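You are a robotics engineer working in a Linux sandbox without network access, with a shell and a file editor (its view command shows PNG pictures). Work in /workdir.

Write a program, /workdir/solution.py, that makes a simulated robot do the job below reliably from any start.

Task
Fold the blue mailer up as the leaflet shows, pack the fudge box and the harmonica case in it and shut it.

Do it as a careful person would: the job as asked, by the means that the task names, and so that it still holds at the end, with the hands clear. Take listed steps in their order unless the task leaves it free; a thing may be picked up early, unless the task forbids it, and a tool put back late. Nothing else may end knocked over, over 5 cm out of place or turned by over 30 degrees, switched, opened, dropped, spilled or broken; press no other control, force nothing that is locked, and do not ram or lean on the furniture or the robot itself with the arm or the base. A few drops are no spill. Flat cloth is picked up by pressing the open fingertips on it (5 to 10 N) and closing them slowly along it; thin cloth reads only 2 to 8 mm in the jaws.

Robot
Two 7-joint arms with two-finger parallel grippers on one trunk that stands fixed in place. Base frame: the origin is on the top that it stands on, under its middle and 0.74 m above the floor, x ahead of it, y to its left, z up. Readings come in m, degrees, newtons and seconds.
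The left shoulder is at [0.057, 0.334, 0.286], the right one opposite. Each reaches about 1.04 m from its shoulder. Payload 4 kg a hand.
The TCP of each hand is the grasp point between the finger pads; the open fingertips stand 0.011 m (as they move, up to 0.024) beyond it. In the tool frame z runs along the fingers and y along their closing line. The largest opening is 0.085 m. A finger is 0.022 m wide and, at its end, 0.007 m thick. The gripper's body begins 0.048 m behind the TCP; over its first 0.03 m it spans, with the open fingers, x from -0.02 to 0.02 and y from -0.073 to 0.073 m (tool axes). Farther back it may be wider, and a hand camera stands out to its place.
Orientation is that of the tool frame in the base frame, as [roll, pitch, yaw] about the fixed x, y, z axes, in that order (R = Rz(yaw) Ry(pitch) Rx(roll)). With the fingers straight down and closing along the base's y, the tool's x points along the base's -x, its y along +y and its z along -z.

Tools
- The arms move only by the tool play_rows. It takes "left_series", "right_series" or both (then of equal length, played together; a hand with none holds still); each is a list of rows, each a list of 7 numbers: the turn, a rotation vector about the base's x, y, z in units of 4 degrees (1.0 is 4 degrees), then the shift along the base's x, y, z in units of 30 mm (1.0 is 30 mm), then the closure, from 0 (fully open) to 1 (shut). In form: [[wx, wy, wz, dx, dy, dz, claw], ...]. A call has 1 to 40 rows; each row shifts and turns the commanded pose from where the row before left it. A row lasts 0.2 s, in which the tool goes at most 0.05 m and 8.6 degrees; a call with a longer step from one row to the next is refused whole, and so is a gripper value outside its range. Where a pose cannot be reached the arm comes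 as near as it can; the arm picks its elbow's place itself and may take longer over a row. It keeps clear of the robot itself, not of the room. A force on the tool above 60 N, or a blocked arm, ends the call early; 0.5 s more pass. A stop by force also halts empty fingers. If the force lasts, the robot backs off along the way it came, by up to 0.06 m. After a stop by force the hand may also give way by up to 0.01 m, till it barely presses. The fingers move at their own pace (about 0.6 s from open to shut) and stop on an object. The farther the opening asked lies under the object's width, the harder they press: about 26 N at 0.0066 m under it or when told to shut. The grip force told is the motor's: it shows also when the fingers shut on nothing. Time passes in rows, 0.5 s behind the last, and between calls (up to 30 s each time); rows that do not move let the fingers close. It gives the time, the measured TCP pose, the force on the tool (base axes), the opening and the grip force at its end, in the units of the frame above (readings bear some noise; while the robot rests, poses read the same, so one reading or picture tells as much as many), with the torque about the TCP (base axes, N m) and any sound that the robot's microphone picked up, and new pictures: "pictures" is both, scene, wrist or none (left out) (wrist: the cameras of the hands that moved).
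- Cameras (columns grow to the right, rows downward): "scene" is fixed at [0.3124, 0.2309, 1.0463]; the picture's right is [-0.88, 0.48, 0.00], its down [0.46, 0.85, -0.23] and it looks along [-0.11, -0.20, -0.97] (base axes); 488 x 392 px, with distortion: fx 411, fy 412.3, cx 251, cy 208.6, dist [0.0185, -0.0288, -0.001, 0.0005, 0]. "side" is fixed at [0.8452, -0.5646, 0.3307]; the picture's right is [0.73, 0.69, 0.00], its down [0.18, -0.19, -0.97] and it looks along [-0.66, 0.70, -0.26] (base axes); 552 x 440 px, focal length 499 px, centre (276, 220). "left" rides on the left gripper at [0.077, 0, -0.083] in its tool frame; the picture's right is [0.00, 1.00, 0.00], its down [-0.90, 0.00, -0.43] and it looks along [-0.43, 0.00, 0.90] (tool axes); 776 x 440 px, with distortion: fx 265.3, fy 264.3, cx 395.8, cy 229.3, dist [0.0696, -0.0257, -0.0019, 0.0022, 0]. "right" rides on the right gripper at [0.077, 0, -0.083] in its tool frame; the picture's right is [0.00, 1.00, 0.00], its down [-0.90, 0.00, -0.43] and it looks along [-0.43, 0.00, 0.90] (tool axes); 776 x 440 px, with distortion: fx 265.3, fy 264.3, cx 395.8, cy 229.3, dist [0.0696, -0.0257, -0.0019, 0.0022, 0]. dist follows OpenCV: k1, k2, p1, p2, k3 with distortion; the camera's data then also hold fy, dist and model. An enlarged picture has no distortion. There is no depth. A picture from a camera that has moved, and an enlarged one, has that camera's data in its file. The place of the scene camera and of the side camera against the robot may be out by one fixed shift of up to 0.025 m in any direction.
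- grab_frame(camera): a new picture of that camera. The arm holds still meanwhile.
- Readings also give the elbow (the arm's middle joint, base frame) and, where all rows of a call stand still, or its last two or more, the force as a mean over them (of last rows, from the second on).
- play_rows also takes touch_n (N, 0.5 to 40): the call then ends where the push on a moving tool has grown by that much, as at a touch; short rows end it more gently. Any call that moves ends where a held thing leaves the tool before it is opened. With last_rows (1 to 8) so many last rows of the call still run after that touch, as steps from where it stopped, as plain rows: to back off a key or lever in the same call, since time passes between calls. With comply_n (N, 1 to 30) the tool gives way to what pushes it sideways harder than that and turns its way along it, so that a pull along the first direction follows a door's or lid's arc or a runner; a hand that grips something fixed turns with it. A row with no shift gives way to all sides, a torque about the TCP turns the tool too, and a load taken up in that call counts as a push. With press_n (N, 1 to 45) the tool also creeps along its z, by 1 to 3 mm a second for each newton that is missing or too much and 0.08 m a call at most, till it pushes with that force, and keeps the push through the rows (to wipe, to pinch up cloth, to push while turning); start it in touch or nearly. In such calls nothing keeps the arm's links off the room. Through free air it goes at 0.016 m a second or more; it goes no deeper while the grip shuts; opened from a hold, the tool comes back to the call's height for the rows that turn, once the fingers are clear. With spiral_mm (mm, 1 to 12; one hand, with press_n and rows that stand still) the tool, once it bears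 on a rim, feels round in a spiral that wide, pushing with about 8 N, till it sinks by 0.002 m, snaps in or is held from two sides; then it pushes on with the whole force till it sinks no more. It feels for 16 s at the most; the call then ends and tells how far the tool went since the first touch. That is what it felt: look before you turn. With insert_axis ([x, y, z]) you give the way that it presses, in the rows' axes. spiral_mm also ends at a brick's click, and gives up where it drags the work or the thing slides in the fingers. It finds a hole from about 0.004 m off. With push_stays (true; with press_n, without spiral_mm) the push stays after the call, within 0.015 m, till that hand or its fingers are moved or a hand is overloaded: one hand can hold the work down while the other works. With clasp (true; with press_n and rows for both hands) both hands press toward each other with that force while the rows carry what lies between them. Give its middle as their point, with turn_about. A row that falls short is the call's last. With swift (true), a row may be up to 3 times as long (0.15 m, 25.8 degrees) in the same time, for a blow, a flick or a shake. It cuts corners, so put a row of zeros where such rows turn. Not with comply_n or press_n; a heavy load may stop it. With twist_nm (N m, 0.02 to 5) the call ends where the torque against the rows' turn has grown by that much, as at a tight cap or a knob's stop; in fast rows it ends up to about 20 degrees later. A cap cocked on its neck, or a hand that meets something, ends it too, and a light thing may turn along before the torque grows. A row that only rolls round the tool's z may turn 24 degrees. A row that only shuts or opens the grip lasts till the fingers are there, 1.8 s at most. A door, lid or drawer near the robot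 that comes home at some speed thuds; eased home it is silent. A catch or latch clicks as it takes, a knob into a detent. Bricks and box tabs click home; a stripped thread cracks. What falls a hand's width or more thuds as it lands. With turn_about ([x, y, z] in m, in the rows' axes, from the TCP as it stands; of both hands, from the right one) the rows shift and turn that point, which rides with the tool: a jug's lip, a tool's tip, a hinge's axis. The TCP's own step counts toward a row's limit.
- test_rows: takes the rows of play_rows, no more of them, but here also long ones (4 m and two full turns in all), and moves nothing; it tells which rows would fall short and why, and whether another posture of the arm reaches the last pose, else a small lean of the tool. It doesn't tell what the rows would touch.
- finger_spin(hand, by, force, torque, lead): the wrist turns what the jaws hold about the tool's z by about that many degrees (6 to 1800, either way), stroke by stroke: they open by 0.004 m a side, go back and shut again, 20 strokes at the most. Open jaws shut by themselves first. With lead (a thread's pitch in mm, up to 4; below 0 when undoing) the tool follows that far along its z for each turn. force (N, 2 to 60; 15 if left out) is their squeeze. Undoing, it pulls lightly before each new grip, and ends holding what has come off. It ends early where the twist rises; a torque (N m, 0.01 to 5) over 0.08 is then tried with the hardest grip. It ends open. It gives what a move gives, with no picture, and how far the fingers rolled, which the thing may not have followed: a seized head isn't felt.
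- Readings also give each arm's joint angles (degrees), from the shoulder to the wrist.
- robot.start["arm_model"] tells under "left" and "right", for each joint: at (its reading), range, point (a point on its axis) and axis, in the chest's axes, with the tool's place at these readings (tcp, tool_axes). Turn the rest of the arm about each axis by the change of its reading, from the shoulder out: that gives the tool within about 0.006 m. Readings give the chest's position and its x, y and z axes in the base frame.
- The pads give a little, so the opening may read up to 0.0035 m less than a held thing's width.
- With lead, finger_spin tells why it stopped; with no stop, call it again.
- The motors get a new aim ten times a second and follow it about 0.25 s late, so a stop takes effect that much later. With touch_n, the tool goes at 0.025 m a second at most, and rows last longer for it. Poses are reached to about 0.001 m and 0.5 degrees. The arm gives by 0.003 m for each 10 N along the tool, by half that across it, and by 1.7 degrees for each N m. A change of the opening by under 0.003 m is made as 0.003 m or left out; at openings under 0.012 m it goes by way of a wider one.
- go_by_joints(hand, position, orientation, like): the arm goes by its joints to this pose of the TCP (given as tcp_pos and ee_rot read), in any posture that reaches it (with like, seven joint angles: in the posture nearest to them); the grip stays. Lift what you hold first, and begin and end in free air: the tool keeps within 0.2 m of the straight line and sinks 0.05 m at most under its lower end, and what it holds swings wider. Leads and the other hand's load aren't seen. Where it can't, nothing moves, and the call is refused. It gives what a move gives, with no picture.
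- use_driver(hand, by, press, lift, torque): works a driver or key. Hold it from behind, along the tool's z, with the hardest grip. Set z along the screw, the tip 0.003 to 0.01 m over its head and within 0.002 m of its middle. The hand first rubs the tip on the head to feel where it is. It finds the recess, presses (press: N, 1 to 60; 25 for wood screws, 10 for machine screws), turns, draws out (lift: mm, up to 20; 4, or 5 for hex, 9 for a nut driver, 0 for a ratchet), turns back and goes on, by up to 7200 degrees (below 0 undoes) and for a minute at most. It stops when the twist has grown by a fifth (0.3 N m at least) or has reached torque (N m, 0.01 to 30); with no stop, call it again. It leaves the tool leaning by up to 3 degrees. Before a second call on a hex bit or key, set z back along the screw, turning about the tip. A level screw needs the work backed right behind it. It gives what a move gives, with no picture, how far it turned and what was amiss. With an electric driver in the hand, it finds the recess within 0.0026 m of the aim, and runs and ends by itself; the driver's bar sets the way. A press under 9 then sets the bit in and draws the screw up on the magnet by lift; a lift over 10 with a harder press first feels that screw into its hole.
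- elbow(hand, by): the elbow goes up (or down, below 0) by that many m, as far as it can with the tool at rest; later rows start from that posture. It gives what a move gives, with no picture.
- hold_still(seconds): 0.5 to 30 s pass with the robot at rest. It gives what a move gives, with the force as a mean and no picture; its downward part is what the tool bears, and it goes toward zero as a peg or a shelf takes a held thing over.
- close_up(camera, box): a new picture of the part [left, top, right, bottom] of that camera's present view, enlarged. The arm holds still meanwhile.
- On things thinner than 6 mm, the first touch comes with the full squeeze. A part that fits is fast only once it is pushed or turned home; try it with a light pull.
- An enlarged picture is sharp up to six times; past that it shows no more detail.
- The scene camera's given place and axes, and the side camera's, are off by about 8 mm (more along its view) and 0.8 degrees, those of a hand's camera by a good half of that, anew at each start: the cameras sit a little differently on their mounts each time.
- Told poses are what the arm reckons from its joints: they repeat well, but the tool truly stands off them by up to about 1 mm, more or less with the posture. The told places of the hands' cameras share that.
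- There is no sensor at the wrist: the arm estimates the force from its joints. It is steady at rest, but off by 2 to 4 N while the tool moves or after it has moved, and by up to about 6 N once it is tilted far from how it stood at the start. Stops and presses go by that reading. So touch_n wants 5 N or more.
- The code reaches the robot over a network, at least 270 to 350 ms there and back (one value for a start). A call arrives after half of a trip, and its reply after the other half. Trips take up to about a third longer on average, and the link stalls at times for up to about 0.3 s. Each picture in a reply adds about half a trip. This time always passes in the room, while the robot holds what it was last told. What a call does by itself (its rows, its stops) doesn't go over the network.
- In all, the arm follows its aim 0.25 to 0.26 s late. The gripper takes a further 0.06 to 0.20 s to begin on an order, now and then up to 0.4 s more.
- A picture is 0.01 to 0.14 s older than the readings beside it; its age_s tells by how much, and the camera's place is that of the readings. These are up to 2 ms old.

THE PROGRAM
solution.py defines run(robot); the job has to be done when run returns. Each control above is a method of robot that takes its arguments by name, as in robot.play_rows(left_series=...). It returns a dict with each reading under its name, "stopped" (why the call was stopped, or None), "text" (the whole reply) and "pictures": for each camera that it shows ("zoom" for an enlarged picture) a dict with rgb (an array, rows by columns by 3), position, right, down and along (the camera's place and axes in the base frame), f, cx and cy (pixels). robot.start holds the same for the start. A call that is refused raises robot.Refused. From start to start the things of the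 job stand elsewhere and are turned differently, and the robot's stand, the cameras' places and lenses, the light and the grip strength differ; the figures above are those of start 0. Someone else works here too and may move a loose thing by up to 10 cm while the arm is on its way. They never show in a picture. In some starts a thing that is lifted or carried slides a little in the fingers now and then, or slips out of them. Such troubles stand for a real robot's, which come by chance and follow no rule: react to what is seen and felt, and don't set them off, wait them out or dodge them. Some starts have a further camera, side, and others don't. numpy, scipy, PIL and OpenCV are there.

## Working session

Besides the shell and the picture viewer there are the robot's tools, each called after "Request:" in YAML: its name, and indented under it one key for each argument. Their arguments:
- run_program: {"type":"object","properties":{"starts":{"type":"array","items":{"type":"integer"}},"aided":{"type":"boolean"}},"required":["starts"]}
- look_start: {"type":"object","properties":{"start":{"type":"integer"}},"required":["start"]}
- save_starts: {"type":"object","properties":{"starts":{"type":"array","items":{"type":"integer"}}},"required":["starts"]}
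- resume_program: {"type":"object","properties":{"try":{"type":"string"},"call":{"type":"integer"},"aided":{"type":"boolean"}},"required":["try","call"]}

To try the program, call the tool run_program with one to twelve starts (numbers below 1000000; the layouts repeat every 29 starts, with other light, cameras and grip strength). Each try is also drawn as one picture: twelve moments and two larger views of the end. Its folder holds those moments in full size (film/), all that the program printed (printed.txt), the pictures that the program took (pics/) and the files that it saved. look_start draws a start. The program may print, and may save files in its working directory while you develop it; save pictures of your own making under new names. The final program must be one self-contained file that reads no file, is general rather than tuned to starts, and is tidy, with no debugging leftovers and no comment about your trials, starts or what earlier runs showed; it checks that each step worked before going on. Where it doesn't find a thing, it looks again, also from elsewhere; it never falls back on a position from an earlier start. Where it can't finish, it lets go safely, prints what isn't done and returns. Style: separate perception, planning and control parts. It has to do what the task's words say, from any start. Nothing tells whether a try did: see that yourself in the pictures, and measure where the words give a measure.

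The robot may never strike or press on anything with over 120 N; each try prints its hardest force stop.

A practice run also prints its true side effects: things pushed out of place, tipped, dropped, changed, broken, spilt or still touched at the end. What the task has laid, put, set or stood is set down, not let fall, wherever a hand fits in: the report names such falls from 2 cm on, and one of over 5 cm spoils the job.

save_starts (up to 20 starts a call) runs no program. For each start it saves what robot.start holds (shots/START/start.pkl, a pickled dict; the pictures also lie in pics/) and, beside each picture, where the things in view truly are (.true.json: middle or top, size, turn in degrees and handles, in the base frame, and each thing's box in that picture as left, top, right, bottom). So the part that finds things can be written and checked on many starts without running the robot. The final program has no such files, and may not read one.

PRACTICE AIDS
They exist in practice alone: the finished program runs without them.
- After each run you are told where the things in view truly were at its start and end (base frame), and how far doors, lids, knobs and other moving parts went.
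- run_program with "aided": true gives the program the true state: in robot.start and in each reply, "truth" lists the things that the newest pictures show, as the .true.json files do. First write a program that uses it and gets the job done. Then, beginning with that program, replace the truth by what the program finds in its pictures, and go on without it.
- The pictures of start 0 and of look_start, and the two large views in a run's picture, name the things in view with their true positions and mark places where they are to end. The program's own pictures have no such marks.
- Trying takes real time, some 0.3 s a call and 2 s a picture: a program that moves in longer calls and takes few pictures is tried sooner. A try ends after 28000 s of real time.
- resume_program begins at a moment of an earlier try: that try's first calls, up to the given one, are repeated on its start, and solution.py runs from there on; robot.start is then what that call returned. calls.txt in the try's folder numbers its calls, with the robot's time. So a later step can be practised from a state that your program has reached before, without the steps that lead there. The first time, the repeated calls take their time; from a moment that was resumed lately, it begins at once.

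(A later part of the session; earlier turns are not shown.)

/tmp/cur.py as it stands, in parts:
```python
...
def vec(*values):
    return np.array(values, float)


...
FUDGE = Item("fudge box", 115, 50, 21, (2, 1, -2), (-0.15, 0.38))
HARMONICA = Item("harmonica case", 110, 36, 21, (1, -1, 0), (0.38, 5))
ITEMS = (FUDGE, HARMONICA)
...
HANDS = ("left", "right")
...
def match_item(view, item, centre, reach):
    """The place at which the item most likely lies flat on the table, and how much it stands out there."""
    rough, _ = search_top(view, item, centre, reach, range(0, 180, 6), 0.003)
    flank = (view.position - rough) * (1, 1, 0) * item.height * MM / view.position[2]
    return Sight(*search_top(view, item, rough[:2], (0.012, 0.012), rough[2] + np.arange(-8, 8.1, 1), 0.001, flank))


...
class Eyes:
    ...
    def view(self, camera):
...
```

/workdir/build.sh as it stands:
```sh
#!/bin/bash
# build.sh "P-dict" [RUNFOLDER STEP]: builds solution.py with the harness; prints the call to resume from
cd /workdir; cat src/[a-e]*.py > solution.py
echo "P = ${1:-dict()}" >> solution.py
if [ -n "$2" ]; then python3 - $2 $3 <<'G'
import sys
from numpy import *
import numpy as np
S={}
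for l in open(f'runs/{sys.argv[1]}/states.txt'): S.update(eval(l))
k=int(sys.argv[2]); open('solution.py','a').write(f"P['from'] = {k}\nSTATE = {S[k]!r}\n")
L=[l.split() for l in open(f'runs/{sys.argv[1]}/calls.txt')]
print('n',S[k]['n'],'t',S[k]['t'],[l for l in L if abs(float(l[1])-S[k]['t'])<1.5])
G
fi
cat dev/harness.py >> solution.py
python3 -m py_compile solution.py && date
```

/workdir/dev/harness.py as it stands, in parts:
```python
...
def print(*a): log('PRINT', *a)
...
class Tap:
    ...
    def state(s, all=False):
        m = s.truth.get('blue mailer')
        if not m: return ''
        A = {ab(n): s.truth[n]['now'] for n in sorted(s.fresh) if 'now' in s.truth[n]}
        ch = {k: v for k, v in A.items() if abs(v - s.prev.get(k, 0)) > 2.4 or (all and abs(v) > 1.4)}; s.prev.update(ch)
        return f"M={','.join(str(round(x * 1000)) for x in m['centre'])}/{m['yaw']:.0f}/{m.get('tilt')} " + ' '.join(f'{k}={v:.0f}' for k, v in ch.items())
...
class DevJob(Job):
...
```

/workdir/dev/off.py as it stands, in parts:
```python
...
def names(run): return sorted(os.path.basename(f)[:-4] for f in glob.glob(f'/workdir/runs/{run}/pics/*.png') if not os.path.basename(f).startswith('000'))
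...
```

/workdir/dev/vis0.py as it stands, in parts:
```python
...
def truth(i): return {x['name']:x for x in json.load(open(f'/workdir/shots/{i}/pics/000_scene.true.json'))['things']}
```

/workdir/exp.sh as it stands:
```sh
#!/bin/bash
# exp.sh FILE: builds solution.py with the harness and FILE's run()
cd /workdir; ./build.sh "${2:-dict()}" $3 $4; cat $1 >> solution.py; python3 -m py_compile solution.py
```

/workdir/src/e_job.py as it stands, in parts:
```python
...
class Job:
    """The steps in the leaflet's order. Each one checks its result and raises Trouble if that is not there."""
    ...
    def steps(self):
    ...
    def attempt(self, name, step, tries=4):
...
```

```bash
cd /workdir && cat > dev/trace.py <<'E'
import sys; sys.path.insert(0,'/workdir/dev'); from off import *
run, item, n0, n1 = sys.argv[1], dict(f=FUDGE,h=HARMONICA)[sys.argv[2]], int(sys.argv[3]), int(sys.argv[4])
ns = names(run); L=[l.split() for l in open(f'/workdir/runs/{run}/calls.txt')]
g=[l for l in L if l[3]=='grab_frame']
m={c:np.zeros(7) for c in HANDS}
out=[]
for n,l in zip(ns,g):
    if not n0<=int(l[0])<=n1 or 'scene' in n: continue
    v=view(run,n,m)
    s=match_item(v,item,(0.17,0),(0.22,0.56))
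    if s.contrast>0.2: out.append(f"#{l[0]} {n} camz={v.position[2]:.2f} {fmt(s.place)} c={s.contrast:.2f}")
print(run,item.name); print('\n'.join(out))
E
for s in 422 433; do echo $s; grep -n "test_rows" runs/092_start$s/calls.txt | tr '\n' ';'; echo; done
(python3 dev/trace.py 092_start423 h 1 60 > /tmp/t1 &
sleep 1; python3 dev/trace.py 092_start424 f 1 45 > /tmp/t2 &
sleep 1; python3 dev/trace.py 092_start432 f 1 45 > /tmp/t3 & wait); cat /tmp/t1 /tmp/t2 /tmp/t3
```

```text
422
14:14 52.3 s test_rows;28:28 84.8 s test_rows;166:166 601.6 s test_rows;182:182 629.9 s test_rows;185:185 636.1 s test_rows;204:204 678.8 s test_rows;234:234 746.3 s test_rows;
433
143:143 555.2 s test_rows;158:158 588.1 s test_rows;161:161 595.9 s test_rows;175:175 624.1 s test_rows;199:199 678.8 s test_rows;
092_start423 harmonica case
#4 006_left camz=0.29 (243.8,273.7,42.0) c=0.20
#5 007_right camz=0.29 (261.6,288.3,42.0) c=0.35
#7 010_left camz=0.42 (254.3,284.5,42.0) c=0.46
#8 011_right camz=0.42 (265.7,298.8,41.0) c=0.44
#10 013_left camz=0.33 (254.2,283.1,42.0) c=0.48
#16 022_right camz=0.23 (256.1,291.5,42.0) c=0.23
#27 036_left camz=0.42 (295.3,201.6,44.0) c=0.26
#28 037_right camz=0.42 (307.2,213.8,44.0) c=0.48
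#32 042_left camz=0.29 (294.6,200.9,44.0) c=0.39
#33 043_right camz=0.29 (303.8,204.0,43.0) c=0.37
#35 046_left camz=0.42 (295.3,201.6,44.0) c=0.26
#36 047_right camz=0.42 (307.2,213.7,43.0) c=0.45
#38 050_left camz=0.33 (296.0,200.9,44.0) c=0.46
#44 058_right camz=0.22 (297.0,208.6,44.0) c=0.23
#53 069_left camz=0.42 (263.9,319.9,176.0) c=0.46
#54 070_right camz=0.42 (275.5,334.7,176.0) c=0.41
#59 077_left camz=0.42 (263.9,319.9,176.0) c=0.46
#60 078_right camz=0.42 (275.5,334.7,176.0) c=0.41
092_start424 fudge box
#5 007_right camz=0.30 (38.0,-149.0,-1.0) c=0.38
#8 011_right camz=0.42 (31.7,-149.5,179.0) c=0.34
#11 014_right camz=0.33 (33.0,-158.0,-1.0) c=0.42
#16 021_left camz=0.22 (42.0,-156.0,-2.0) c=0.50
#27 035_left camz=0.42 (40.0,-230.0,8.0) c=0.22
#28 036_right camz=0.42 (35.1,-237.5,8.0) c=0.32
#33 042_right camz=0.29 (42.1,-236.8,9.0) c=0.39
#36 046_right camz=0.42 (35.1,-237.5,8.0) c=0.33
#39 049_right camz=0.33 (36.9,-245.0,8.0) c=0.40
#44 056_left camz=0.42 (39.0,-230.1,8.0) c=0.24
#45 057_right camz=0.42 (35.1,-237.5,8.0) c=0.33
092_start432 fudge box
#7 010_left camz=0.42 (198.0,-404.4,70.0) c=0.24
#8 011_right camz=0.42 (191.7,-402.4,70.0) c=0.28
#11 014_right camz=0.33 (194.2,-401.1,70.0) c=0.28
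#16 022_left camz=0.42 (198.0,-404.4,70.0) c=0.24
#17 023_right camz=0.42 (191.7,-402.4,70.0) c=0.29
#21 029_right camz=0.13 (194.6,-397.0,70.0) c=0.26
#31 042_left camz=0.42 (160.5,-435.7,64.0) c=0.26
#32 043_right camz=0.42 (154.4,-430.8,63.0) c=0.29
#39 052_left camz=0.42 (159.8,-434.2,63.0) c=0.24
#40 053_right camz=0.42 (154.4,-430.8,63.0) c=0.29
#43 057_right camz=0.33 (157.4,-429.0,63.0) c=0.29
```

```bash
cd /workdir && (python3 dev/trace.py 092_start422 f 150 200 > /tmp/t1 &
sleep 1; python3 dev/trace.py 092_start433 f 135 180 > /tmp/t2 & wait); cat /tmp/t1 /tmp/t2
```

```text
092_start422 fudge box
#164 205_right camz=0.28 (257.1,-322.2,4.0) c=0.33
#168 209_right camz=0.19 (254.9,-319.8,4.0) c=0.31
#177 218_right camz=0.22 (258.4,-164.1,181.0) c=0.40
#189 231_right camz=0.42 (181.0,-142.0,1.0) c=0.37
#192 234_right camz=0.28 (178.0,-142.0,1.0) c=0.34
#195 237_right camz=0.42 (180.0,-142.0,1.0) c=0.36
092_start433 fudge box
#141 178_right camz=0.28 (267.9,-322.0,84.0) c=0.21
#145 183_right camz=0.17 (270.7,-324.3,83.0) c=0.21
#151 189_right camz=0.42 (268.0,-321.0,84.0) c=0.26
#165 204_right camz=0.42 (260.0,-262.8,85.0) c=0.28
#168 207_right camz=0.28 (260.0,-262.8,85.0) c=0.23
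#171 210_right camz=0.42 (260.0,-262.8,85.0) c=0.28
#177 217_right camz=0.19 (262.9,-264.2,85.0) c=0.29
```

```bash
cd /workdir && cat > dev/x_room.py <<'E'
def run(robot):
    job = DevJob(robot)
    job.edge = P['edge']; job.place = vec(*P['box'])
    for c, m in P['mounts'].items(): job.eyes.mounts[c][:] = m
    job.items = {i: vec(*P['items'][i.name[0]]) for i in ITEMS if i.name[0] in P['items']}
    job.names = [n for n, _ in Job.steps(job)]
    ways, blocked = job.ways_to_stage, {FUDGE: 1, HARMONICA: 1}
    def fake(item, box):
        if blocked[item]:
            blocked[item] = 0; log('   PRETEND no way for', item.name)
            return iter(())
        return ways(item, box)
    job.ways_to_stage = fake
    for name, step in Job.steps(job)[P['first']:P['last'] + 1]:
        if not job.attempt(name, step): break
    log('== end', job.tap.state(True), {i.name: (job.tap.truth.get(i.name) or {}).get('centre') for i in ITEMS})
E
./exp.sh dev/x_room.py "dict(tries=2,live=1,moves=1,edge=0.37,box=(0.274,0.0064,89.5),items=dict(f=(0.273,-0.164,0),h=(0.227,0.327,114)),mounts={'left': [-0.00267, 0.00039, 0.00488, 0.00265, 0.00301, -0.00438, 0.96993], 'right': [-0.00043, 0.00347, -0.00404, 0.00493, 0.00367, 8e-05, 0.76729]},first=12,last=15)"
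```

```text
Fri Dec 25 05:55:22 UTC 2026
```

Request:
resume_program:
  try: "081_start420"
  call: 146
  aided: true

```text
start 420: the program ran to its end; ended at 705 s after 61 calls; force stops 0; side effects: none; picture: runs/093_start420/film.png
truly, at the start (base frame, m): blue mailer middle [0.26, -0.041, 0.002], turned 75.0 degrees; fudge box middle [0.268, -0.342, 0.011], turned -63.0 degrees; blue mailer inside top [0.256, -0.04, 0.003], turned 75.0 degrees; harmonica case middle [0.229, 0.325, 0.011], turned 113.0 degrees; blue mailer right inner wall middle [0.31, 0.145, 0.002], turned to 0.0 degrees (shut 90.0, open 0.0); blue mailer left front ear middle [0.314, -0.168, 0.002], turned to -0.0 degrees (shut 90.0, open 0.0); blue mailer right front ear middle [0.371, 0.042, 0.002], turned to -0.0 degrees (shut 90.0, open 0.0); blue mailer right wall top middle [0.301, 0.111, 0.002], turned to 0.0 degrees (shut 90.0, open 0.0); blue mailer front wall middle [0.343, -0.063, 0.002], turned to 0.0 degrees (shut 90.0, open 0.0); blue mailer right outer wall middle [0.292, 0.076, 0.002], turned to -0.0 degrees (shut 90.0, open 0.0); blue mailer left outer wall middle [0.229, -0.158, 0.002], turned to -0.0 degrees (shut 90.0, open 0.0); blue mailer right back ear middle [0.206, 0.086, 0.002], turned to 0.0 degrees (shut 90.0, open 0.0); blue mailer left wall top middle [0.22, -0.192, 0.002], turned to 0.0 degrees (shut 90.0, open 0.0); blue mailer left inner wall middle [0.211, -0.226, 0.002], turned to 0.0 degrees (shut 90.0, open 0.0); blue mailer back wall middle [0.176, -0.018, 0.002], turned to -0.0 degrees (shut 90.0, open 0.0); blue mailer right lid wing middle [0.121, 0.101, 0.002], turned to 0.0 degrees (shut 90.0, open 0.0)
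truly, at the end (base frame, m): blue mailer middle [0.27, 0.01, 0.002], turned 90.0 degrees; fudge box middle [0.272, 0.011, 0.014], turned 91.0 degrees; harmonica case middle [0.268, 0.007, 0.035], turned 91.0 degrees; blue mailer right wall top middle [0.27, 0.095, 0.066], turned to 91.9 degrees (shut 90.0, open 0.0); blue mailer left wall top middle [0.271, -0.075, 0.067], turned to 86.8 degrees (shut 90.0, open 0.0); blue mailer right outer wall middle [0.27, 0.098, 0.034], turned to 89.6 degrees (shut 90.0, open 0.0); blue mailer left outer wall middle [0.271, -0.079, 0.034], turned to 89.6 degrees (shut 90.0, open 0.0); blue mailer right lid wing middle [0.269, 0.083, 0.041], turned to 99.8 degrees (shut 90.0, open 0.0); blue mailer left lid wing middle [0.269, -0.063, 0.041], turned to 99.9 degrees (shut 90.0, open 0.0); blue mailer right inner wall middle [0.27, 0.091, 0.034], turned to 87.5 degrees (shut 90.0, open 0.0); blue mailer left inner wall middle [0.271, -0.071, 0.035], turned to 92.5 degrees (shut 90.0, open 0.0); blue mailer lid middle [0.27, 0.01, 0.065], turned to 90.8 degrees (shut 90.0, open 0.0); blue mailer tuck flap middle [0.322, 0.01, 0.034], turned to 88.8 degrees (shut 90.0, open 0.0); blue mailer front wall middle [0.325, 0.01, 0.034], turned to 89.3 degrees (shut 90.0, open 0.0); blue mailer back wall middle [0.217, 0.01, 0.034], turned to 91.1 degrees (shut 90.0, open 0.0)
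truly, parts that move: blue mailer right inner wall turns from 90 (shut) to 0 (open) degrees: 0 at the start, 0 to 87.5 on the way, 87.5 at the end; blue mailer left front ear turns from 90 (shut) to 0 (open) degrees: -0 at the start, -0 to 89.5 on the way, 89.5 at the end; blue mailer right front ear turns from 90 (shut) to 0 (open) degrees: -0 at the start, -0 to 89.5 on the way, 89.5 at the end; blue mailer right wall top turns from 90 (shut) to 0 (open) degrees: 0 at the start, 0 to 92 on the way, 91.9 at the end; blue mailer front wall turns from 90 (shut) to 0 (open) degrees: 0 at the start, 0 to 89.8 on the way, 89.3 at the end; blue mailer right outer wall turns from 90 (shut) to 0 (open) degrees: -0 at the start, -0 to 90.4 on the way, 89.6 at the end; blue mailer left outer wall turns from 90 (shut) to 0 (open) degrees: -0 at the start, -0 to 89.9 on the way, 89.6 at the end; blue mailer right back ear turns from 90 (shut) to 0 (open) degrees: 0 at the start, 0 to 89.5 on the way, 89.5 at the end
```

```bash
cd /workdir && cp old/solution_092.py solution.py; grep -v "view[0-9]\|  fit \|test_rows" runs/093_start420/log.txt | cut -c1-160 | head -90
```

```text
== 12 packing the fudge box #0 t=558
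  #4 t=565 R l[-2,0,0]w85.1 r[1,0,0]w71.8 M=274,6,2/89/0 
     fudge v3:0.43 (273.8,-162.3,0.0) err(0.8,-0.3,0.0)
  #6 t=567 R l[-2,0,0]w85.1 r[0,1,1]w71.8 M=274,6,2/89/0 
  #7 t=569 R l[-2,0,0]w85.1 r[0,0,1]w71.8 M=274,6,2/89/0 
  #8 t=571 R l[-2,0,0]w85.1 r[1,0,0]w50.2 M=274,6,2/89/0 
  #9 t=578 R l[-2,0,0]w85.1 r[1,0,0]w50.2 M=274,6,2/89/0 
  #10 t=583 R l[-2,0,0]w85.1 r[-1,1,1]w84.7 M=269,7,2/89/0 
     inside fudge 1.09
== 13 packing the harmonica case #13 t=587
   PRETEND no way for harmonica case
  #17 t=594 R l[-3,-1,0]w85.1 r[0,0,9]w9.5 M=269,7,2/89/0 
   #18 MOVED blue mailer [0.269, 0.007, 0.002]/89 -> [0.27, -0.049, 0.002]/90/0
   #18 MOVED fudge box [0.271, 0.008, 0.014]/90 -> [0.272, -0.049, 0.014]/91/0
  #18 t=597 R l[-3,-1,0]w85.1 r[0,2,1]w9.5 M=270,-49,2/90/0 
  #19 t=602 R l[-3,-1,0]w85.1 r[0,1,1]w84.7 M=270,-49,2/90/0 
  #25 t=610 L l[0,0,-1]w58.1 r[-1,1,1]w84.7 M=270,-49,2/90/0 
     harmo v9:0.47 (228.3,326.5,114.0) err(-0.7,1.5,1.0)
  #27 t=612 L l[-2,0,-1]w58.1 r[-1,1,1]w84.7 M=270,-49,2/90/0 
  #28 t=614 L l[-1,-1,-2]w58.1 r[-1,1,1]w84.7 M=270,-49,2/90/0 
  #29 t=616 L l[-2,-1,-2]w36.1 r[-1,1,1]w84.7 M=270,-49,2/90/0 
  #30 t=620 L l[-2,0,-1]w36.1 r[-1,1,1]w84.7 M=270,-49,2/90/0 
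  #31 t=622 L l[-1,-1,-1]w36.1 r[-1,1,1]w84.7 M=270,-49,2/90/0 
  #32 t=624 L l[-1,-2,-1]w58.5 r[-1,1,1]w84.7 M=270,-49,2/90/0 
  #34 t=627 L l[-2,1,0]w58.9 r[-1,1,1]w84.7 M=270,-49,2/90/0 
     harmo v10:0.52 (267.8,120.9,0.0) err(-0.2,1.9,0.0)
  #36 t=630 L l[-3,0,0]w58.9 r[-1,1,1]w84.7 M=270,-49,2/90/0 
  #37 t=632 L l[-2,0,-2]w58.9 r[-1,1,1]w84.7 M=270,-49,2/90/0 LFE=90
  #38 t=634 L l[-2,0,-2]w36.1 r[-1,1,1]w84.7 M=270,-49,2/90/0 
  #39 t=640 L l[-4,0,-1]w36.1 r[-1,1,1]w84.7 M=270,-49,2/90/0 
  #40 t=645 L l[-4,0,-3]w85.1 r[-1,1,1]w84.7 M=270,-49,2/90/0 
     inside harmo 0.72
== 14 shutting the lid #43 t=650
  #47 t=658 R l[-3,0,-1]w85.1 r[0,0,13]w9.5 M=270,-48,2/90/0 LIW=92
   #48 MOVED blue mailer [0.27, -0.048, 0.002]/90 -> [0.27, 0.011, 0.002]/90/0
   #48 MOVED fudge box [0.272, -0.048, 0.014]/91 -> [0.272, 0.011, 0.014]/91/0
   #48 MOVED harmonica case [0.268, -0.051, 0.035]/90 -> [0.268, 0.008, 0.035]/91/0
  #48 t=662 R l[-3,0,-2]w85.1 r[2,0,4]w9.5 M=270,11,2/90/0 
  #49 t=666 R l[-3,0,-2]w85.1 r[1,1,1]w85.1 M=270,11,2/90/0 LWT=87
  #53 t=672 L l[-3,1,27]w0.0 r[1,2,1]w85.1 M=270,11,2/90/0 
  #56 t=696 R l[-3,4,24]w0.0 r[1,1,1]w85.1 M=270,10,2/90/0 lid=91 TF=89
  #57 t=699 L l[-3,0,-2]w85.1 r[0,1,1]w85.1 M=270,10,2/90/0 
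     stray 0.000
     stray 0.000
== 15 pushing the box back from the table's edge #61 t=704
== end M=270,10,2/90/0 BW=91 FW=89 LIW=92 LLW=100 LOW=90 LWT=87 lid=91 RIW=88 RLW=100 ROW=90 RWT=92 TF=89 {'fudge box': [0.272, 0.011, 0.014], 'harmonica case':
```

```bash
cd /workdir && cat src/[a-e]*.py | cmp - solution.py && cmp solution.py runs/092_start422/solution.py && echo same
```

```text
same
```

Request:
run_program:
  starts: [434,435,436,437,438,439,440,441,442,443,444,445]

```text
start 434: the program ran to its end; ended at 752 s after 223 calls; force stops 0; side effects: none; picture: runs/094_start434/film.png
truly, at the start (base frame, m): blue mailer middle [0.238, 0.068, 0.002], turned 70.0 degrees; fudge box middle [0.256, -0.297, 0.011], turned 102.0 degrees; blue mailer inside top [0.234, 0.07, 0.003], turned 70.0 degrees; harmonica case middle [0.165, 0.432, 0.011], turned 134.0 degrees; blue mailer front wall middle [0.319, 0.039, 0.002], turned to 0.0 degrees (shut 90.0, open 0.0); blue mailer left front ear middle [0.282, -0.063, 0.002], turned to -0.0 degrees (shut 90.0, open 0.0); blue mailer right front ear middle [0.355, 0.142, 0.002], turned to -0.0 degrees (shut 90.0, open 0.0); blue mailer left outer wall middle [0.198, -0.046, 0.002], turned to -0.0 degrees (shut 90.0, open 0.0); blue mailer left wall top middle [0.186, -0.08, 0.002], turned to 0.0 degrees (shut 90.0, open 0.0); blue mailer left inner wall middle [0.174, -0.113, 0.002], turned to 0.0 degrees (shut 90.0, open 0.0); blue mailer right outer wall middle [0.279, 0.182, 0.002], turned to -0.0 degrees (shut 90.0, open 0.0); blue mailer right wall top middle [0.291, 0.216, 0.002], turned to 0.0 degrees (shut 90.0, open 0.0); blue mailer left back ear middle [0.122, -0.006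, 0.002], turned to 0.0 degrees (shut 90.0, open 0.0); blue mailer back wall middle [0.156, 0.097, 0.002], turned to -0.0 degrees (shut 90.0, open 0.0); blue mailer right inner wall middle [0.302, 0.249, 0.002], turned to 0.0 degrees (shut 90.0, open 0.0)
truly, at the end (base frame, m): blue mailer middle [0.268, 0.006, 0.002], turned 89.0 degrees; fudge box middle [0.272, 0.005, 0.014], turned -91.0 degrees; blue mailer inside top [0.264, 0.006, 0.003], turned 89.0 degrees; harmonica case middle [0.268, 0.007, 0.035], turned 89.0 degrees; blue mailer left wall top middle [0.267, -0.08, 0.067], turned to 88.5 degrees (shut 90.0, open 0.0); blue mailer right wall top middle [0.27, 0.091, 0.066], turned to 91.6 degrees (shut 90.0, open 0.0); blue mailer left front ear middle [0.297, -0.08, 0.033], turned to 89.5 degrees (shut 90.0, open 0.0); blue mailer right front ear middle [0.3, 0.09, 0.033], turned to 89.5 degrees (shut 90.0, open 0.0); blue mailer left outer wall middle [0.267, -0.083, 0.034], turned to 89.6 degrees (shut 90.0, open 0.0); blue mailer right outer wall middle [0.27, 0.094, 0.034], turned to 89.6 degrees (shut 90.0, open 0.0); blue mailer left lid wing middle [0.266, -0.067, 0.041], turned to 99.9 degrees (shut 90.0, open 0.0); blue mailer left inner wall middle [0.267, -0.076, 0.035], turned to 90.9 degrees (shut 90.0, open 0.0); blue mailer right lid wing middle [0.268, 0.079, 0.041], turned to 99.9 degrees (shut 90.0, open 0.0); blue mailer right inner wall middle [0.27, 0.087, 0.034], turned to 87.8 degrees (shut 90.0, open 0.0); blue mailer left back ear middle [0.237, -0.079, 0.032], turned to 89.5 degrees (shut 90.0, open 0.0); blue mailer right back ear middle [0.24, 0.091, 0.032], turned to 89.5 degrees (shut 90.0, open 0.0)
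truly, parts that move: blue mailer front wall turns from 90 (shut) to 0 (open) degrees: 0 at the start, -6.4 to 142 on the way, 89.2 at the end; blue mailer left front ear turns from 90 (shut) to 0 (open) degrees: -0 at the start, -13.6 to 120 on the way, 89.5 at the end; blue mailer right front ear turns from 90 (shut) to 0 (open) degrees: -0 at the start, -13.5 to 119.5 on the way, 89.5 at the end; blue mailer left outer wall turns from 90 (shut) to 0 (open) degrees: -0 at the start, -0 to 90.4 on the way, 89.6 at the end; blue mailer left wall top turns from 90 (shut) to 0 (open) degrees: 0 at the start, -0.5 to 91.9 on the way, 88.5 at the end; blue mailer left inner wall turns from 90 (shut) to 0 (open) degrees: 0 at the start, 0 to 138.8 on the way, 90.9 at the end; blue mailer right outer wall turns from 90 (shut) to 0 (open) degrees: -0 at the start, -0.1 to 90.4 on the way, 89.6 at the end; blue mailer right wall top turns from 90 (shut) to 0 (open) degrees: 0 at the start, 0 to 94.6 on the way, 91.6 at the end

start 435: the program ran to its end; ended at 690 s after 197 calls; force stops 0; side effects: none; picture: runs/094_start435/film.png
truly, at the start (base frame, m): blue mailer middle [0.236, 0.01, 0.002], turned 57.0 degrees; fudge box middle [0.219, -0.31, 0.011], turned -24.0 degrees; blue mailer inside top [0.232, 0.012, 0.003], turned 57.0 degrees; harmonica case middle [0.257, 0.391, 0.011], turned -53.0 degrees; blue mailer right inner wall middle [0.341, 0.171, 0.002], turned to 0.0 degrees (shut 90.0, open 0.0); blue mailer right wall top middle [0.322, 0.141, 0.002], turned to 0.0 degrees (shut 90.0, open 0.0); blue mailer right front ear middle [0.366, 0.054, 0.002], turned to -0.0 degrees (shut 90.0, open 0.0); blue mailer right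 outer wall middle [0.302, 0.111, 0.002], turned to -0.0 degrees (shut 90.0, open 0.0); blue mailer front wall middle [0.308, -0.037, 0.002], turned to 0.0 degrees (shut 90.0, open 0.0); blue mailer right back ear middle [0.224, 0.147, 0.002], turned to 0.0 degrees (shut 90.0, open 0.0); blue mailer left front ear middle [0.248, -0.128, 0.002], turned to -0.0 degrees (shut 90.0, open 0.0); blue mailer right lid wing middle [0.147, 0.188, 0.002], turned to 0.0 degrees (shut 90.0, open 0.0); blue mailer left outer wall middle [0.17, -0.092, 0.002], turned to -0.0 degrees (shut 90.0, open 0.0); blue mailer left wall top middle [0.15, -0.122, 0.002], turned to 0.0 degrees (shut 90.0, open 0.0); blue mailer back wall middle [0.163, 0.057, 0.002], turned to -0.0 degrees (shut 90.0, open 0.0); blue mailer left inner wall middle [0.131, -0.151, 0.002], turned to 0.0 degrees (shut 90.0, open 0.0)
truly, at the end (base frame, m): blue mailer middle [0.27, 0.008, 0.002], turned 87.0 degrees; fudge box middle [0.272, 0.008, 0.014], turned 87.0 degrees; blue mailer inside top [0.266, 0.009, 0.003], turned 87.0 degrees; harmonica case middle [0.271, 0.011, 0.035], turned -93.0 degrees; blue mailer left wall top middle [0.266, -0.077, 0.067], turned to 89.6 degrees (shut 90.0, open 0.0); blue mailer right wall top middle [0.275, 0.094, 0.066], turned to 91.7 degrees (shut 90.0, open 0.0); blue mailer left front ear middle [0.296, -0.078, 0.033], turned to 89.5 degrees (shut 90.0, open 0.0); blue mailer right front ear middle [0.305, 0.092, 0.033], turned to 89.5 degrees (shut 90.0, open 0.0); blue mailer left outer wall middle [0.265, -0.08, 0.034], turned to 89.6 degrees (shut 90.0, open 0.0); blue mailer right outer wall middle [0.275, 0.097, 0.034], turned to 89.6 degrees (shut 90.0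, open 0.0); blue mailer left lid wing middle [0.265, -0.064, 0.041], turned to 99.9 degrees (shut 90.0, open 0.0); blue mailer left inner wall middle [0.266, -0.073, 0.035], turned to 89.8 degrees (shut 90.0, open 0.0); blue mailer right lid wing middle [0.273, 0.081, 0.041], turned to 99.8 degrees (shut 90.0, open 0.0); blue mailer right inner wall middle [0.275, 0.09, 0.034], turned to 87.6 degrees (shut 90.0, open 0.0); blue mailer left back ear middle [0.236, -0.075, 0.032], turned to 89.5 degrees (shut 90.0, open 0.0); blue mailer right back ear middle [0.245, 0.095, 0.032], turned to 89.5 degrees (shut 90.0, open 0.0)
truly, parts that move: blue mailer right inner wall turns from 90 (shut) to 0 (open) degrees: 0 at the start, 0 to 137.8 on the way, 87.6 at the end; blue mailer right wall top turns from 90 (shut) to 0 (open) degrees: 0 at the start, 0 to 94.9 on the way, 91.7 at the end; blue mailer right front ear turns from 90 (shut) to 0 (open) degrees: -0 at the start, -13.6 to 120.7 on the way, 89.5 at the end; blue mailer right outer wall turns from 90 (shut) to 0 (open) degrees: -0 at the start, -0.1 to 90.4 on the way, 89.6 at the end; blue mailer front wall turns from 90 (shut) to 0 (open) degrees: 0 at the start, -6.6 to 142 on the way, 89.2 at the end; blue mailer right back ear turns from 90 (shut) to 0 (open) degrees: 0 at the start, -15.3 to 131.7 on the way, 89.5 at the end; blue mailer left front ear turns from 90 (shut) to 0 (open) degrees: -0 at the start, -13.6 to 123.8 on the way, 89.5 at the end; blue mailer right lid wing turns from 90 (shut) to 0 (open) degrees: 0 at the start, -0.1 to 172 on the way, 99.8 at the end

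start 436: the program ran to its end; ended at 793 s after 235 calls; force stops 0; side effects: none; picture: runs/094_start436/film.png
truly, at the start (base frame, m): blue mailer middle [0.2, 0.124, 0.002], turned 95.0 degrees; fudge box middle [0.138, -0.212, 0.011], turned -21.0 degrees; blue mailer inside top [0.196, 0.123, 0.003], turned 95.0 degrees; harmonica case middle [0.255, 0.435, 0.011], turned 45.0 degrees; blue mailer left front ear middle [0.294, 0.023, 0.002], turned to -0.0 degrees (shut 90.0, open 0.0); blue mailer front wall middle [0.285, 0.132, 0.002], turned to 0.0 degrees (shut 90.0, open 0.0); blue mailer left outer wall middle [0.211, 0.003, 0.002], turned to -0.0 degrees (shut 90.0, open 0.0); blue mailer left wall top middle [0.214, -0.032, 0.002], turned to 0.0 degrees (shut 90.0, open 0.0); blue mailer left inner wall middle [0.217, -0.068, 0.002], turned to 0.0 degrees (shut 90.0, open 0.0); blue mailer right front ear middle [0.274, 0.24, 0.002], turned to -0.0 degrees (shut 90.0, open 0.0); blue mailer left back ear middle [0.125, 0.008, 0.002], turned to 0.0 degrees (shut 90.0, open 0.0); blue mailer back wall middle [0.113, 0.116, 0.002], turned to -0.0 degrees (shut 90.0, open 0.0); blue mailer right outer wall middle [0.188, 0.244, 0.002], turned to -0.0 degrees (shut 90.0, open 0.0)
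truly, at the end (base frame, m): blue mailer middle [0.263, 0.007, 0.002], turned 90.0 degrees; fudge box middle [0.266, 0.006, 0.014], turned 90.0 degrees; blue mailer inside top [0.259, 0.007, 0.003], turned 90.0 degrees; harmonica case middle [0.261, 0.008, 0.035], turned -90.0 degrees; blue mailer left wall top middle [0.262, -0.078, 0.067], turned to 89.5 degrees (shut 90.0, open 0.0); blue mailer right wall top middle [0.263, 0.093, 0.066], turned to 91.8 degrees (shut 90.0, open 0.0); blue mailer left front ear middle [0.293, -0.078, 0.033], turned to 89.5 degrees (shut 90.0, open 0.0); blue mailer right front ear middle [0.293, 0.093, 0.033], turned to 89.5 degrees (shut 90.0, open 0.0); blue mailer left outer wall middle [0.262, -0.081, 0.034], turned to 89.6 degrees (shut 90.0, open 0.0); blue mailer right outer wall middle [0.263, 0.096, 0.034], turned to 89.6 degrees (shut 90.0, open 0.0); blue mailer left lid wing middle [0.261, -0.065, 0.041], turned to 99.8 degrees (shut 90.0, open 0.0); blue mailer left inner wall middle [0.262, -0.074, 0.035], turned to 89.8 degrees (shut 90.0, open 0.0); blue mailer right lid wing middle [0.261, 0.08, 0.041], turned to 99.8 degrees (shut 90.0, open 0.0); blue mailer right inner wall middle [0.263, 0.089, 0.034], turned to 87.6 degrees (shut 90.0, open 0.0); blue mailer left back ear middle [0.233, -0.078, 0.032], turned to 89.5 degrees (shut 90.0, open 0.0); blue mailer right back ear middle [0.233, 0.093, 0.032], turned to 89.5 degrees (shut 90.0, open 0.0)
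truly, parts that move: blue mailer left front ear turns from 90 (shut) to 0 (open) degrees: -0 at the start, -17 to 119.4 on the way, 89.5 at the end; blue mailer front wall turns from 90 (shut) to 0 (open) degrees: 0 at the start, -6 to 143.1 on the way, 89.3 at the end; blue mailer left outer wall turns from 90 (shut) to 0 (open) degrees: -0 at the start, -0.8 to 90.4 on the way, 89.6 at the end; blue mailer left wall top turns from 90 (shut) to 0 (open) degrees: 0 at the start, -0.5 to 92.7 on the way, 89.5 at the end; blue mailer left inner wall turns from 90 (shut) to 0 (open) degrees: 0 at the start, 0 to 139.2 on the way, 89.8 at the end; blue mailer right front ear turns from 90 (shut) to 0 (open) degrees: -0 at the start, -17 to 117.4 on the way, 89.5 at the end; blue mailer left back ear turns from 90 (shut) to 0 (open) degrees: 0 at the start, -16.1 to 131.2 on the way, 89.5 at the end; blue mailer back wall turns from 90 (shut) to 0 (open) degrees: -0 at the start, -0.1 to 143.7 on the way, 91.1 at the end
Trouble in laying the blank ready: the fingers met the fudge box

start 437: the program ran to its end; ended at 708 s after 206 calls; force stops 0; side effects: none; picture: runs/094_start437/film.png
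truly, at the start (base frame, m): blue mailer middle [0.226, 0.034, 0.002], turned 107.0 degrees; fudge box middle [0.174, -0.298, 0.011], turned -90.0 degrees; blue mailer inside top [0.222, 0.033, 0.003], turned 107.0 degrees; harmonica case middle [0.246, 0.406, 0.011], turned -93.0 degrees; blue mailer left front ear middle [0.339, -0.045, 0.002], turned to -0.0 degrees (shut 90.0, open 0.0); blue mailer front wall middle [0.309, 0.059, 0.002], turned to 0.0 degrees (shut 90.0, open 0.0); blue mailer left wall top middle [0.272, -0.116, 0.002], turned to 0.0 degrees (shut 90.0, open 0.0); blue mailer left outer wall middle [0.261, -0.082, 0.002], turned to -0.0 degrees (shut 90.0, open 0.0); blue mailer left inner wall middle [0.282, -0.15, 0.002], turned to 0.0 degrees (shut 90.0, open 0.0); blue mailer left back ear middle [0.176, -0.095, 0.002], turned to 0.0 degrees (shut 90.0, open 0.0); blue mailer right front ear middle [0.276, 0.163, 0.002], turned to -0.0 degrees (shut 90.0, open 0.0); blue mailer back wall middle [0.143, 0.009, 0.002], turned to -0.0 degrees (shut 90.0, open 0.0); blue mailer right outer wall middle [0.191, 0.15, 0.002], turned to -0.0 degrees (shut 90.0, open 0.0); blue mailer right wall top middle [0.181, 0.184, 0.002], turned to 0.0 degrees (shut 90.0, open 0.0); blue mailer left lid wing middle [0.091, -0.112, 0.002], turned to 0.0 degrees (shut 90.0, open 0.0); blue mailer right back ear middle [0.113, 0.114, 0.002], turned to 0.0 degrees (shut 90.0, open 0.0)
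truly, at the end (base frame, m): blue mailer middle [0.267, 0.008, 0.002], turned 87.0 degrees; fudge box middle [0.269, 0.01, 0.014], turned -93.0 degrees; blue mailer inside top [0.263, 0.008, 0.003], turned 87.0 degrees; harmonica case middle [0.267, 0.011, 0.035], turned 87.0 degrees; blue mailer left wall top middle [0.263, -0.078, 0.067], turned to 88.2 degrees (shut 90.0, open 0.0); blue mailer right wall top middle [0.272, 0.093, 0.066], turned to 91.0 degrees (shut 90.0, open 0.0); blue mailer left front ear middle [0.293, -0.079, 0.033], turned to 89.5 degrees (shut 90.0, open 0.0); blue mailer right front ear middle [0.302, 0.091, 0.033], turned to 89.5 degrees (shut 90.0, open 0.0); blue mailer left outer wall middle [0.263, -0.081, 0.034], turned to 89.6 degrees (shut 90.0, open 0.0); blue mailer left lid wing middle [0.262, -0.065, 0.041], turned to 99.8 degrees (shut 90.0, open 0.0); blue mailer left inner wall middle [0.263, -0.074, 0.035], turned to 91.2 degrees (shut 90.0, open 0.0); blue mailer right outer wall middle [0.272, 0.096, 0.034], turned to 89.6 degrees (shut 90.0, open 0.0); blue mailer right lid wing middle [0.27, 0.08, 0.041], turned to 99.8 degrees (shut 90.0, open 0.0); blue mailer right inner wall middle [0.271, 0.089, 0.034], turned to 88.3 degrees (shut 90.0, open 0.0); blue mailer left back ear middle [0.233, -0.076, 0.032], turned to 89.5 degrees (shut 90.0, open 0.0); blue mailer right back ear middle [0.242, 0.094, 0.032], turned to 89.5 degrees (shut 90.0, open 0.0)
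truly, parts that move: blue mailer left front ear turns from 90 (shut) to 0 (open) degrees: -0 at the start, -15 to 120.4 on the way, 89.5 at the end; blue mailer front wall turns from 90 (shut) to 0 (open) degrees: 0 at the start, -6.6 to 142.7 on the way, 89.2 at the end; blue mailer left wall top turns from 90 (shut) to 0 (open) degrees: 0 at the start, -0.4 to 92.5 on the way, 88.2 at the end; blue mailer left outer wall turns from 90 (shut) to 0 (open) degrees: -0 at the start, -0.4 to 90.5 on the way, 89.6 at the end; blue mailer left inner wall turns from 90 (shut) to 0 (open) degrees: 0 at the start, 0 to 138.4 on the way, 91.2 at the end; blue mailer left back ear turns from 90 (shut) to 0 (open) degrees: 0 at the start, -15.3 to 133.3 on the way, 89.5 at the end; blue mailer right front ear turns from 90 (shut) to 0 (open) degrees: -0 at the start, -15 to 123.9 on the way, 89.5 at the end; blue mailer back wall turns from 90 (shut) to 0 (open) degrees: -0 at the start, -0.1 to 143.5 on the way, 91.1 at the end

start 438: the program ran to its end; ended at 755 s after 242 calls; force stops 0; side effects: fudge box was let fall 4 cm into its place; picture: runs/094_start438/film.png
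truly, at the start (base frame, m): blue mailer middle [0.205, -0.025, 0.002], turned 116.0 degrees; fudge box middle [0.17, -0.403, 0.011], turned -115.0 degrees; blue mailer inside top [0.202, -0.027, 0.003], turned 116.0 degrees; harmonica case middle [0.196, 0.25, 0.011], turned -13.0 degrees; folded teal t-shirt middle [0.083, -0.705, 0.031], turned 91.0 degrees; peg middle [0.276, -0.82, 0.008], turned 168.0 degrees; peg middle [0.281, -0.75, 0.008], turned -175.0 degrees; folded blue t-shirt middle [0.08, -0.709, 0.01], turned 89.0 degrees; peg middle [0.276, -0.69, 0.008], turned 178.0 degrees; blue mailer front wall middle [0.283, 0.013, 0.002], turned to 0.0 degrees (shut 90.0, open 0.0); blue mailer left front ear middle [0.329, -0.085, 0.002], turned to -0.0 degrees (shut 90.0, open 0.0); blue mailer right front ear middle [0.234, 0.11, 0.002], turned to -0.0 degrees (shut 90.0, open 0.0); blue mailer left outer wall middle [0.258, -0.134, 0.002], turned to -0.0 degrees (shut 90.0, open 0.0); blue mailer left wall top middle [0.274, -0.166, 0.002], turned to 0.0 degrees (shut 90.0, open 0.0); blue mailer right outer wall middle [0.152, 0.084, 0.002], turned to -0.0 degrees (shut 90.0, open 0.0); blue mailer left inner wall middle [0.289, -0.198, 0.002], turned to 0.0 degrees (shut 90.0, open 0.0)
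truly, at the end (base frame, m): blue mailer middle [0.27, 0.009, 0.002], turned 89.0 degrees; fudge box middle [0.291, -0.071, 0.079], turned 47.0 degrees; blue mailer inside top [0.266, 0.009, 0.003], turned 89.0 degrees; harmonica case middle [0.265, 0.32, 0.011], turned -4.0 degrees; blue mailer tuck flap middle [0.203, 0.01, 0.189], turned to 57.2 degrees (shut 90.0, open 0.0); blue mailer right lid wing middle [0.225, 0.083, 0.124], turned to 99.9 degrees (shut 90.0, open 0.0); blue mailer left lid wing middle [0.221, -0.063, 0.124], turned to 100.0 degrees (shut 90.0, open 0.0); blue mailer lid middle [0.2, 0.011, 0.117], turned to -17.0 degrees (shut 90.0, open 0.0); blue mailer right wall top middle [0.272, 0.094, 0.066], turned to 91.8 degrees (shut 90.0, open 0.0); blue mailer left wall top middle [0.268, -0.076, 0.067], turned to 89.8 degrees (shut 90.0, open 0.0); blue mailer right outer wall middle [0.273, 0.097, 0.034], turned to 89.6 degrees (shut 90.0, open 0.0); blue mailer right inner wall middle [0.272, 0.09, 0.034], turned to 87.6 degrees (shut 90.0, open 0.0); blue mailer left outer wall middle [0.268, -0.08, 0.034], turned to 89.6 degrees (shut 90.0, open 0.0); blue mailer left inner wall middle [0.268, -0.073, 0.035], turned to 89.5 degrees (shut 90.0, open 0.0); blue mailer right back ear middle [0.242, 0.095, 0.033], turned to 89.5 degrees (shut 90.0, open 0.0); blue mailer right front ear middle [0.303, 0.093, 0.033], turned to 89.5 degrees (shut 90.0, open 0.0)
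truly, parts that move: blue mailer front wall turns from 90 (shut) to 0 (open) degrees: 0 at the start, -6.8 to 143.3 on the way, 89.7 at the end; blue mailer left front ear turns from 90 (shut) to 0 (open) degrees: -0 at the start, -16.9 to 123 on the way, 89.5 at the end; blue mailer right front ear turns from 90 (shut) to 0 (open) degrees: -0 at the start, -16.9 to 117.2 on the way, 89.5 at the end; blue mailer left outer wall turns from 90 (shut) to 0 (open) degrees: -0 at the start, -0 to 90.4 on the way, 89.6 at the end; blue mailer left wall top turns from 90 (shut) to 0 (open) degrees: 0 at the start, -0.4 to 92.8 on the way, 89.8 at the end; blue mailer right outer wall turns from 90 (shut) to 0 (open) degrees: -0 at the start, -0.1 to 90.5 on the way, 89.6 at the end; blue mailer left inner wall turns from 90 (shut) to 0 (open) degrees: 0 at the start, 0 to 139.2 on the way, 89.5 at the end; blue mailer right wall top turns from 90 (shut) to 0 (open) degrees: 0 at the start, 0 to 94.8 on the way, 91.8 at the end
Trouble in packing the fudge box: the fudge box has been moved
Trouble in packing the fudge box: out of reach
Trouble in withdrawing the right hand: out of reach
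Trouble in packing the fudge box: out of reach
Trouble in packing the fudge box: out of reach
Not done: packing the fudge box, packing the harmonica case, shutting the lid, pushing the box back from the table's edge.

start 439: the program ran to its end; ended at 740 s after 213 calls; force stops 0; side effects: none; picture: runs/094_start439/film.png
truly, at the start (base frame, m): blue mailer middle [0.162, 0.117, 0.002], turned 116.0 degrees; fudge box middle [0.123, -0.216, 0.011], turned -155.0 degrees; blue mailer inside top [0.158, 0.115, 0.003], turned 116.0 degrees; harmonica case middle [0.204, 0.455, 0.011], turned -137.0 degrees; blue mailer left front ear middle [0.286, 0.055, 0.002], turned to -0.0 degrees (shut 90.0, open 0.0); blue mailer left wall top middle [0.229, -0.025, 0.002], turned to 0.0 degrees (shut 90.0, open 0.0); blue mailer left inner wall middle [0.245, -0.057, 0.002], turned to 0.0 degrees (shut 90.0, open 0.0); blue mailer left outer wall middle [0.214, 0.007, 0.002], turned to -0.0 degrees (shut 90.0, open 0.0); blue mailer front wall middle [0.24, 0.154, 0.002], turned to 0.0 degrees (shut 90.0, open 0.0); blue mailer left back ear middle [0.132, -0.018, 0.002], turned to 0.0 degrees (shut 90.0, open 0.0); blue mailer right front ear middle [0.192, 0.251, 0.002], turned to -0.0 degrees (shut 90.0, open 0.0); blue mailer back wall middle [0.084, 0.079, 0.002], turned to -0.0 degrees (shut 90.0, open 0.0); blue mailer right outer wall middle [0.11, 0.226, 0.002], turned to -0.0 degrees (shut 90.0, open 0.0); blue mailer left lid wing middle [0.051, -0.048, 0.002], turned to 0.0 degrees (shut 90.0, open 0.0); blue mailer right wall top middle [0.094, 0.258, 0.002], turned to 0.0 degrees (shut 90.0, open 0.0); blue mailer right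 back ear middle [0.038, 0.178, 0.002], turned to 0.0 degrees (shut 90.0, open 0.0)
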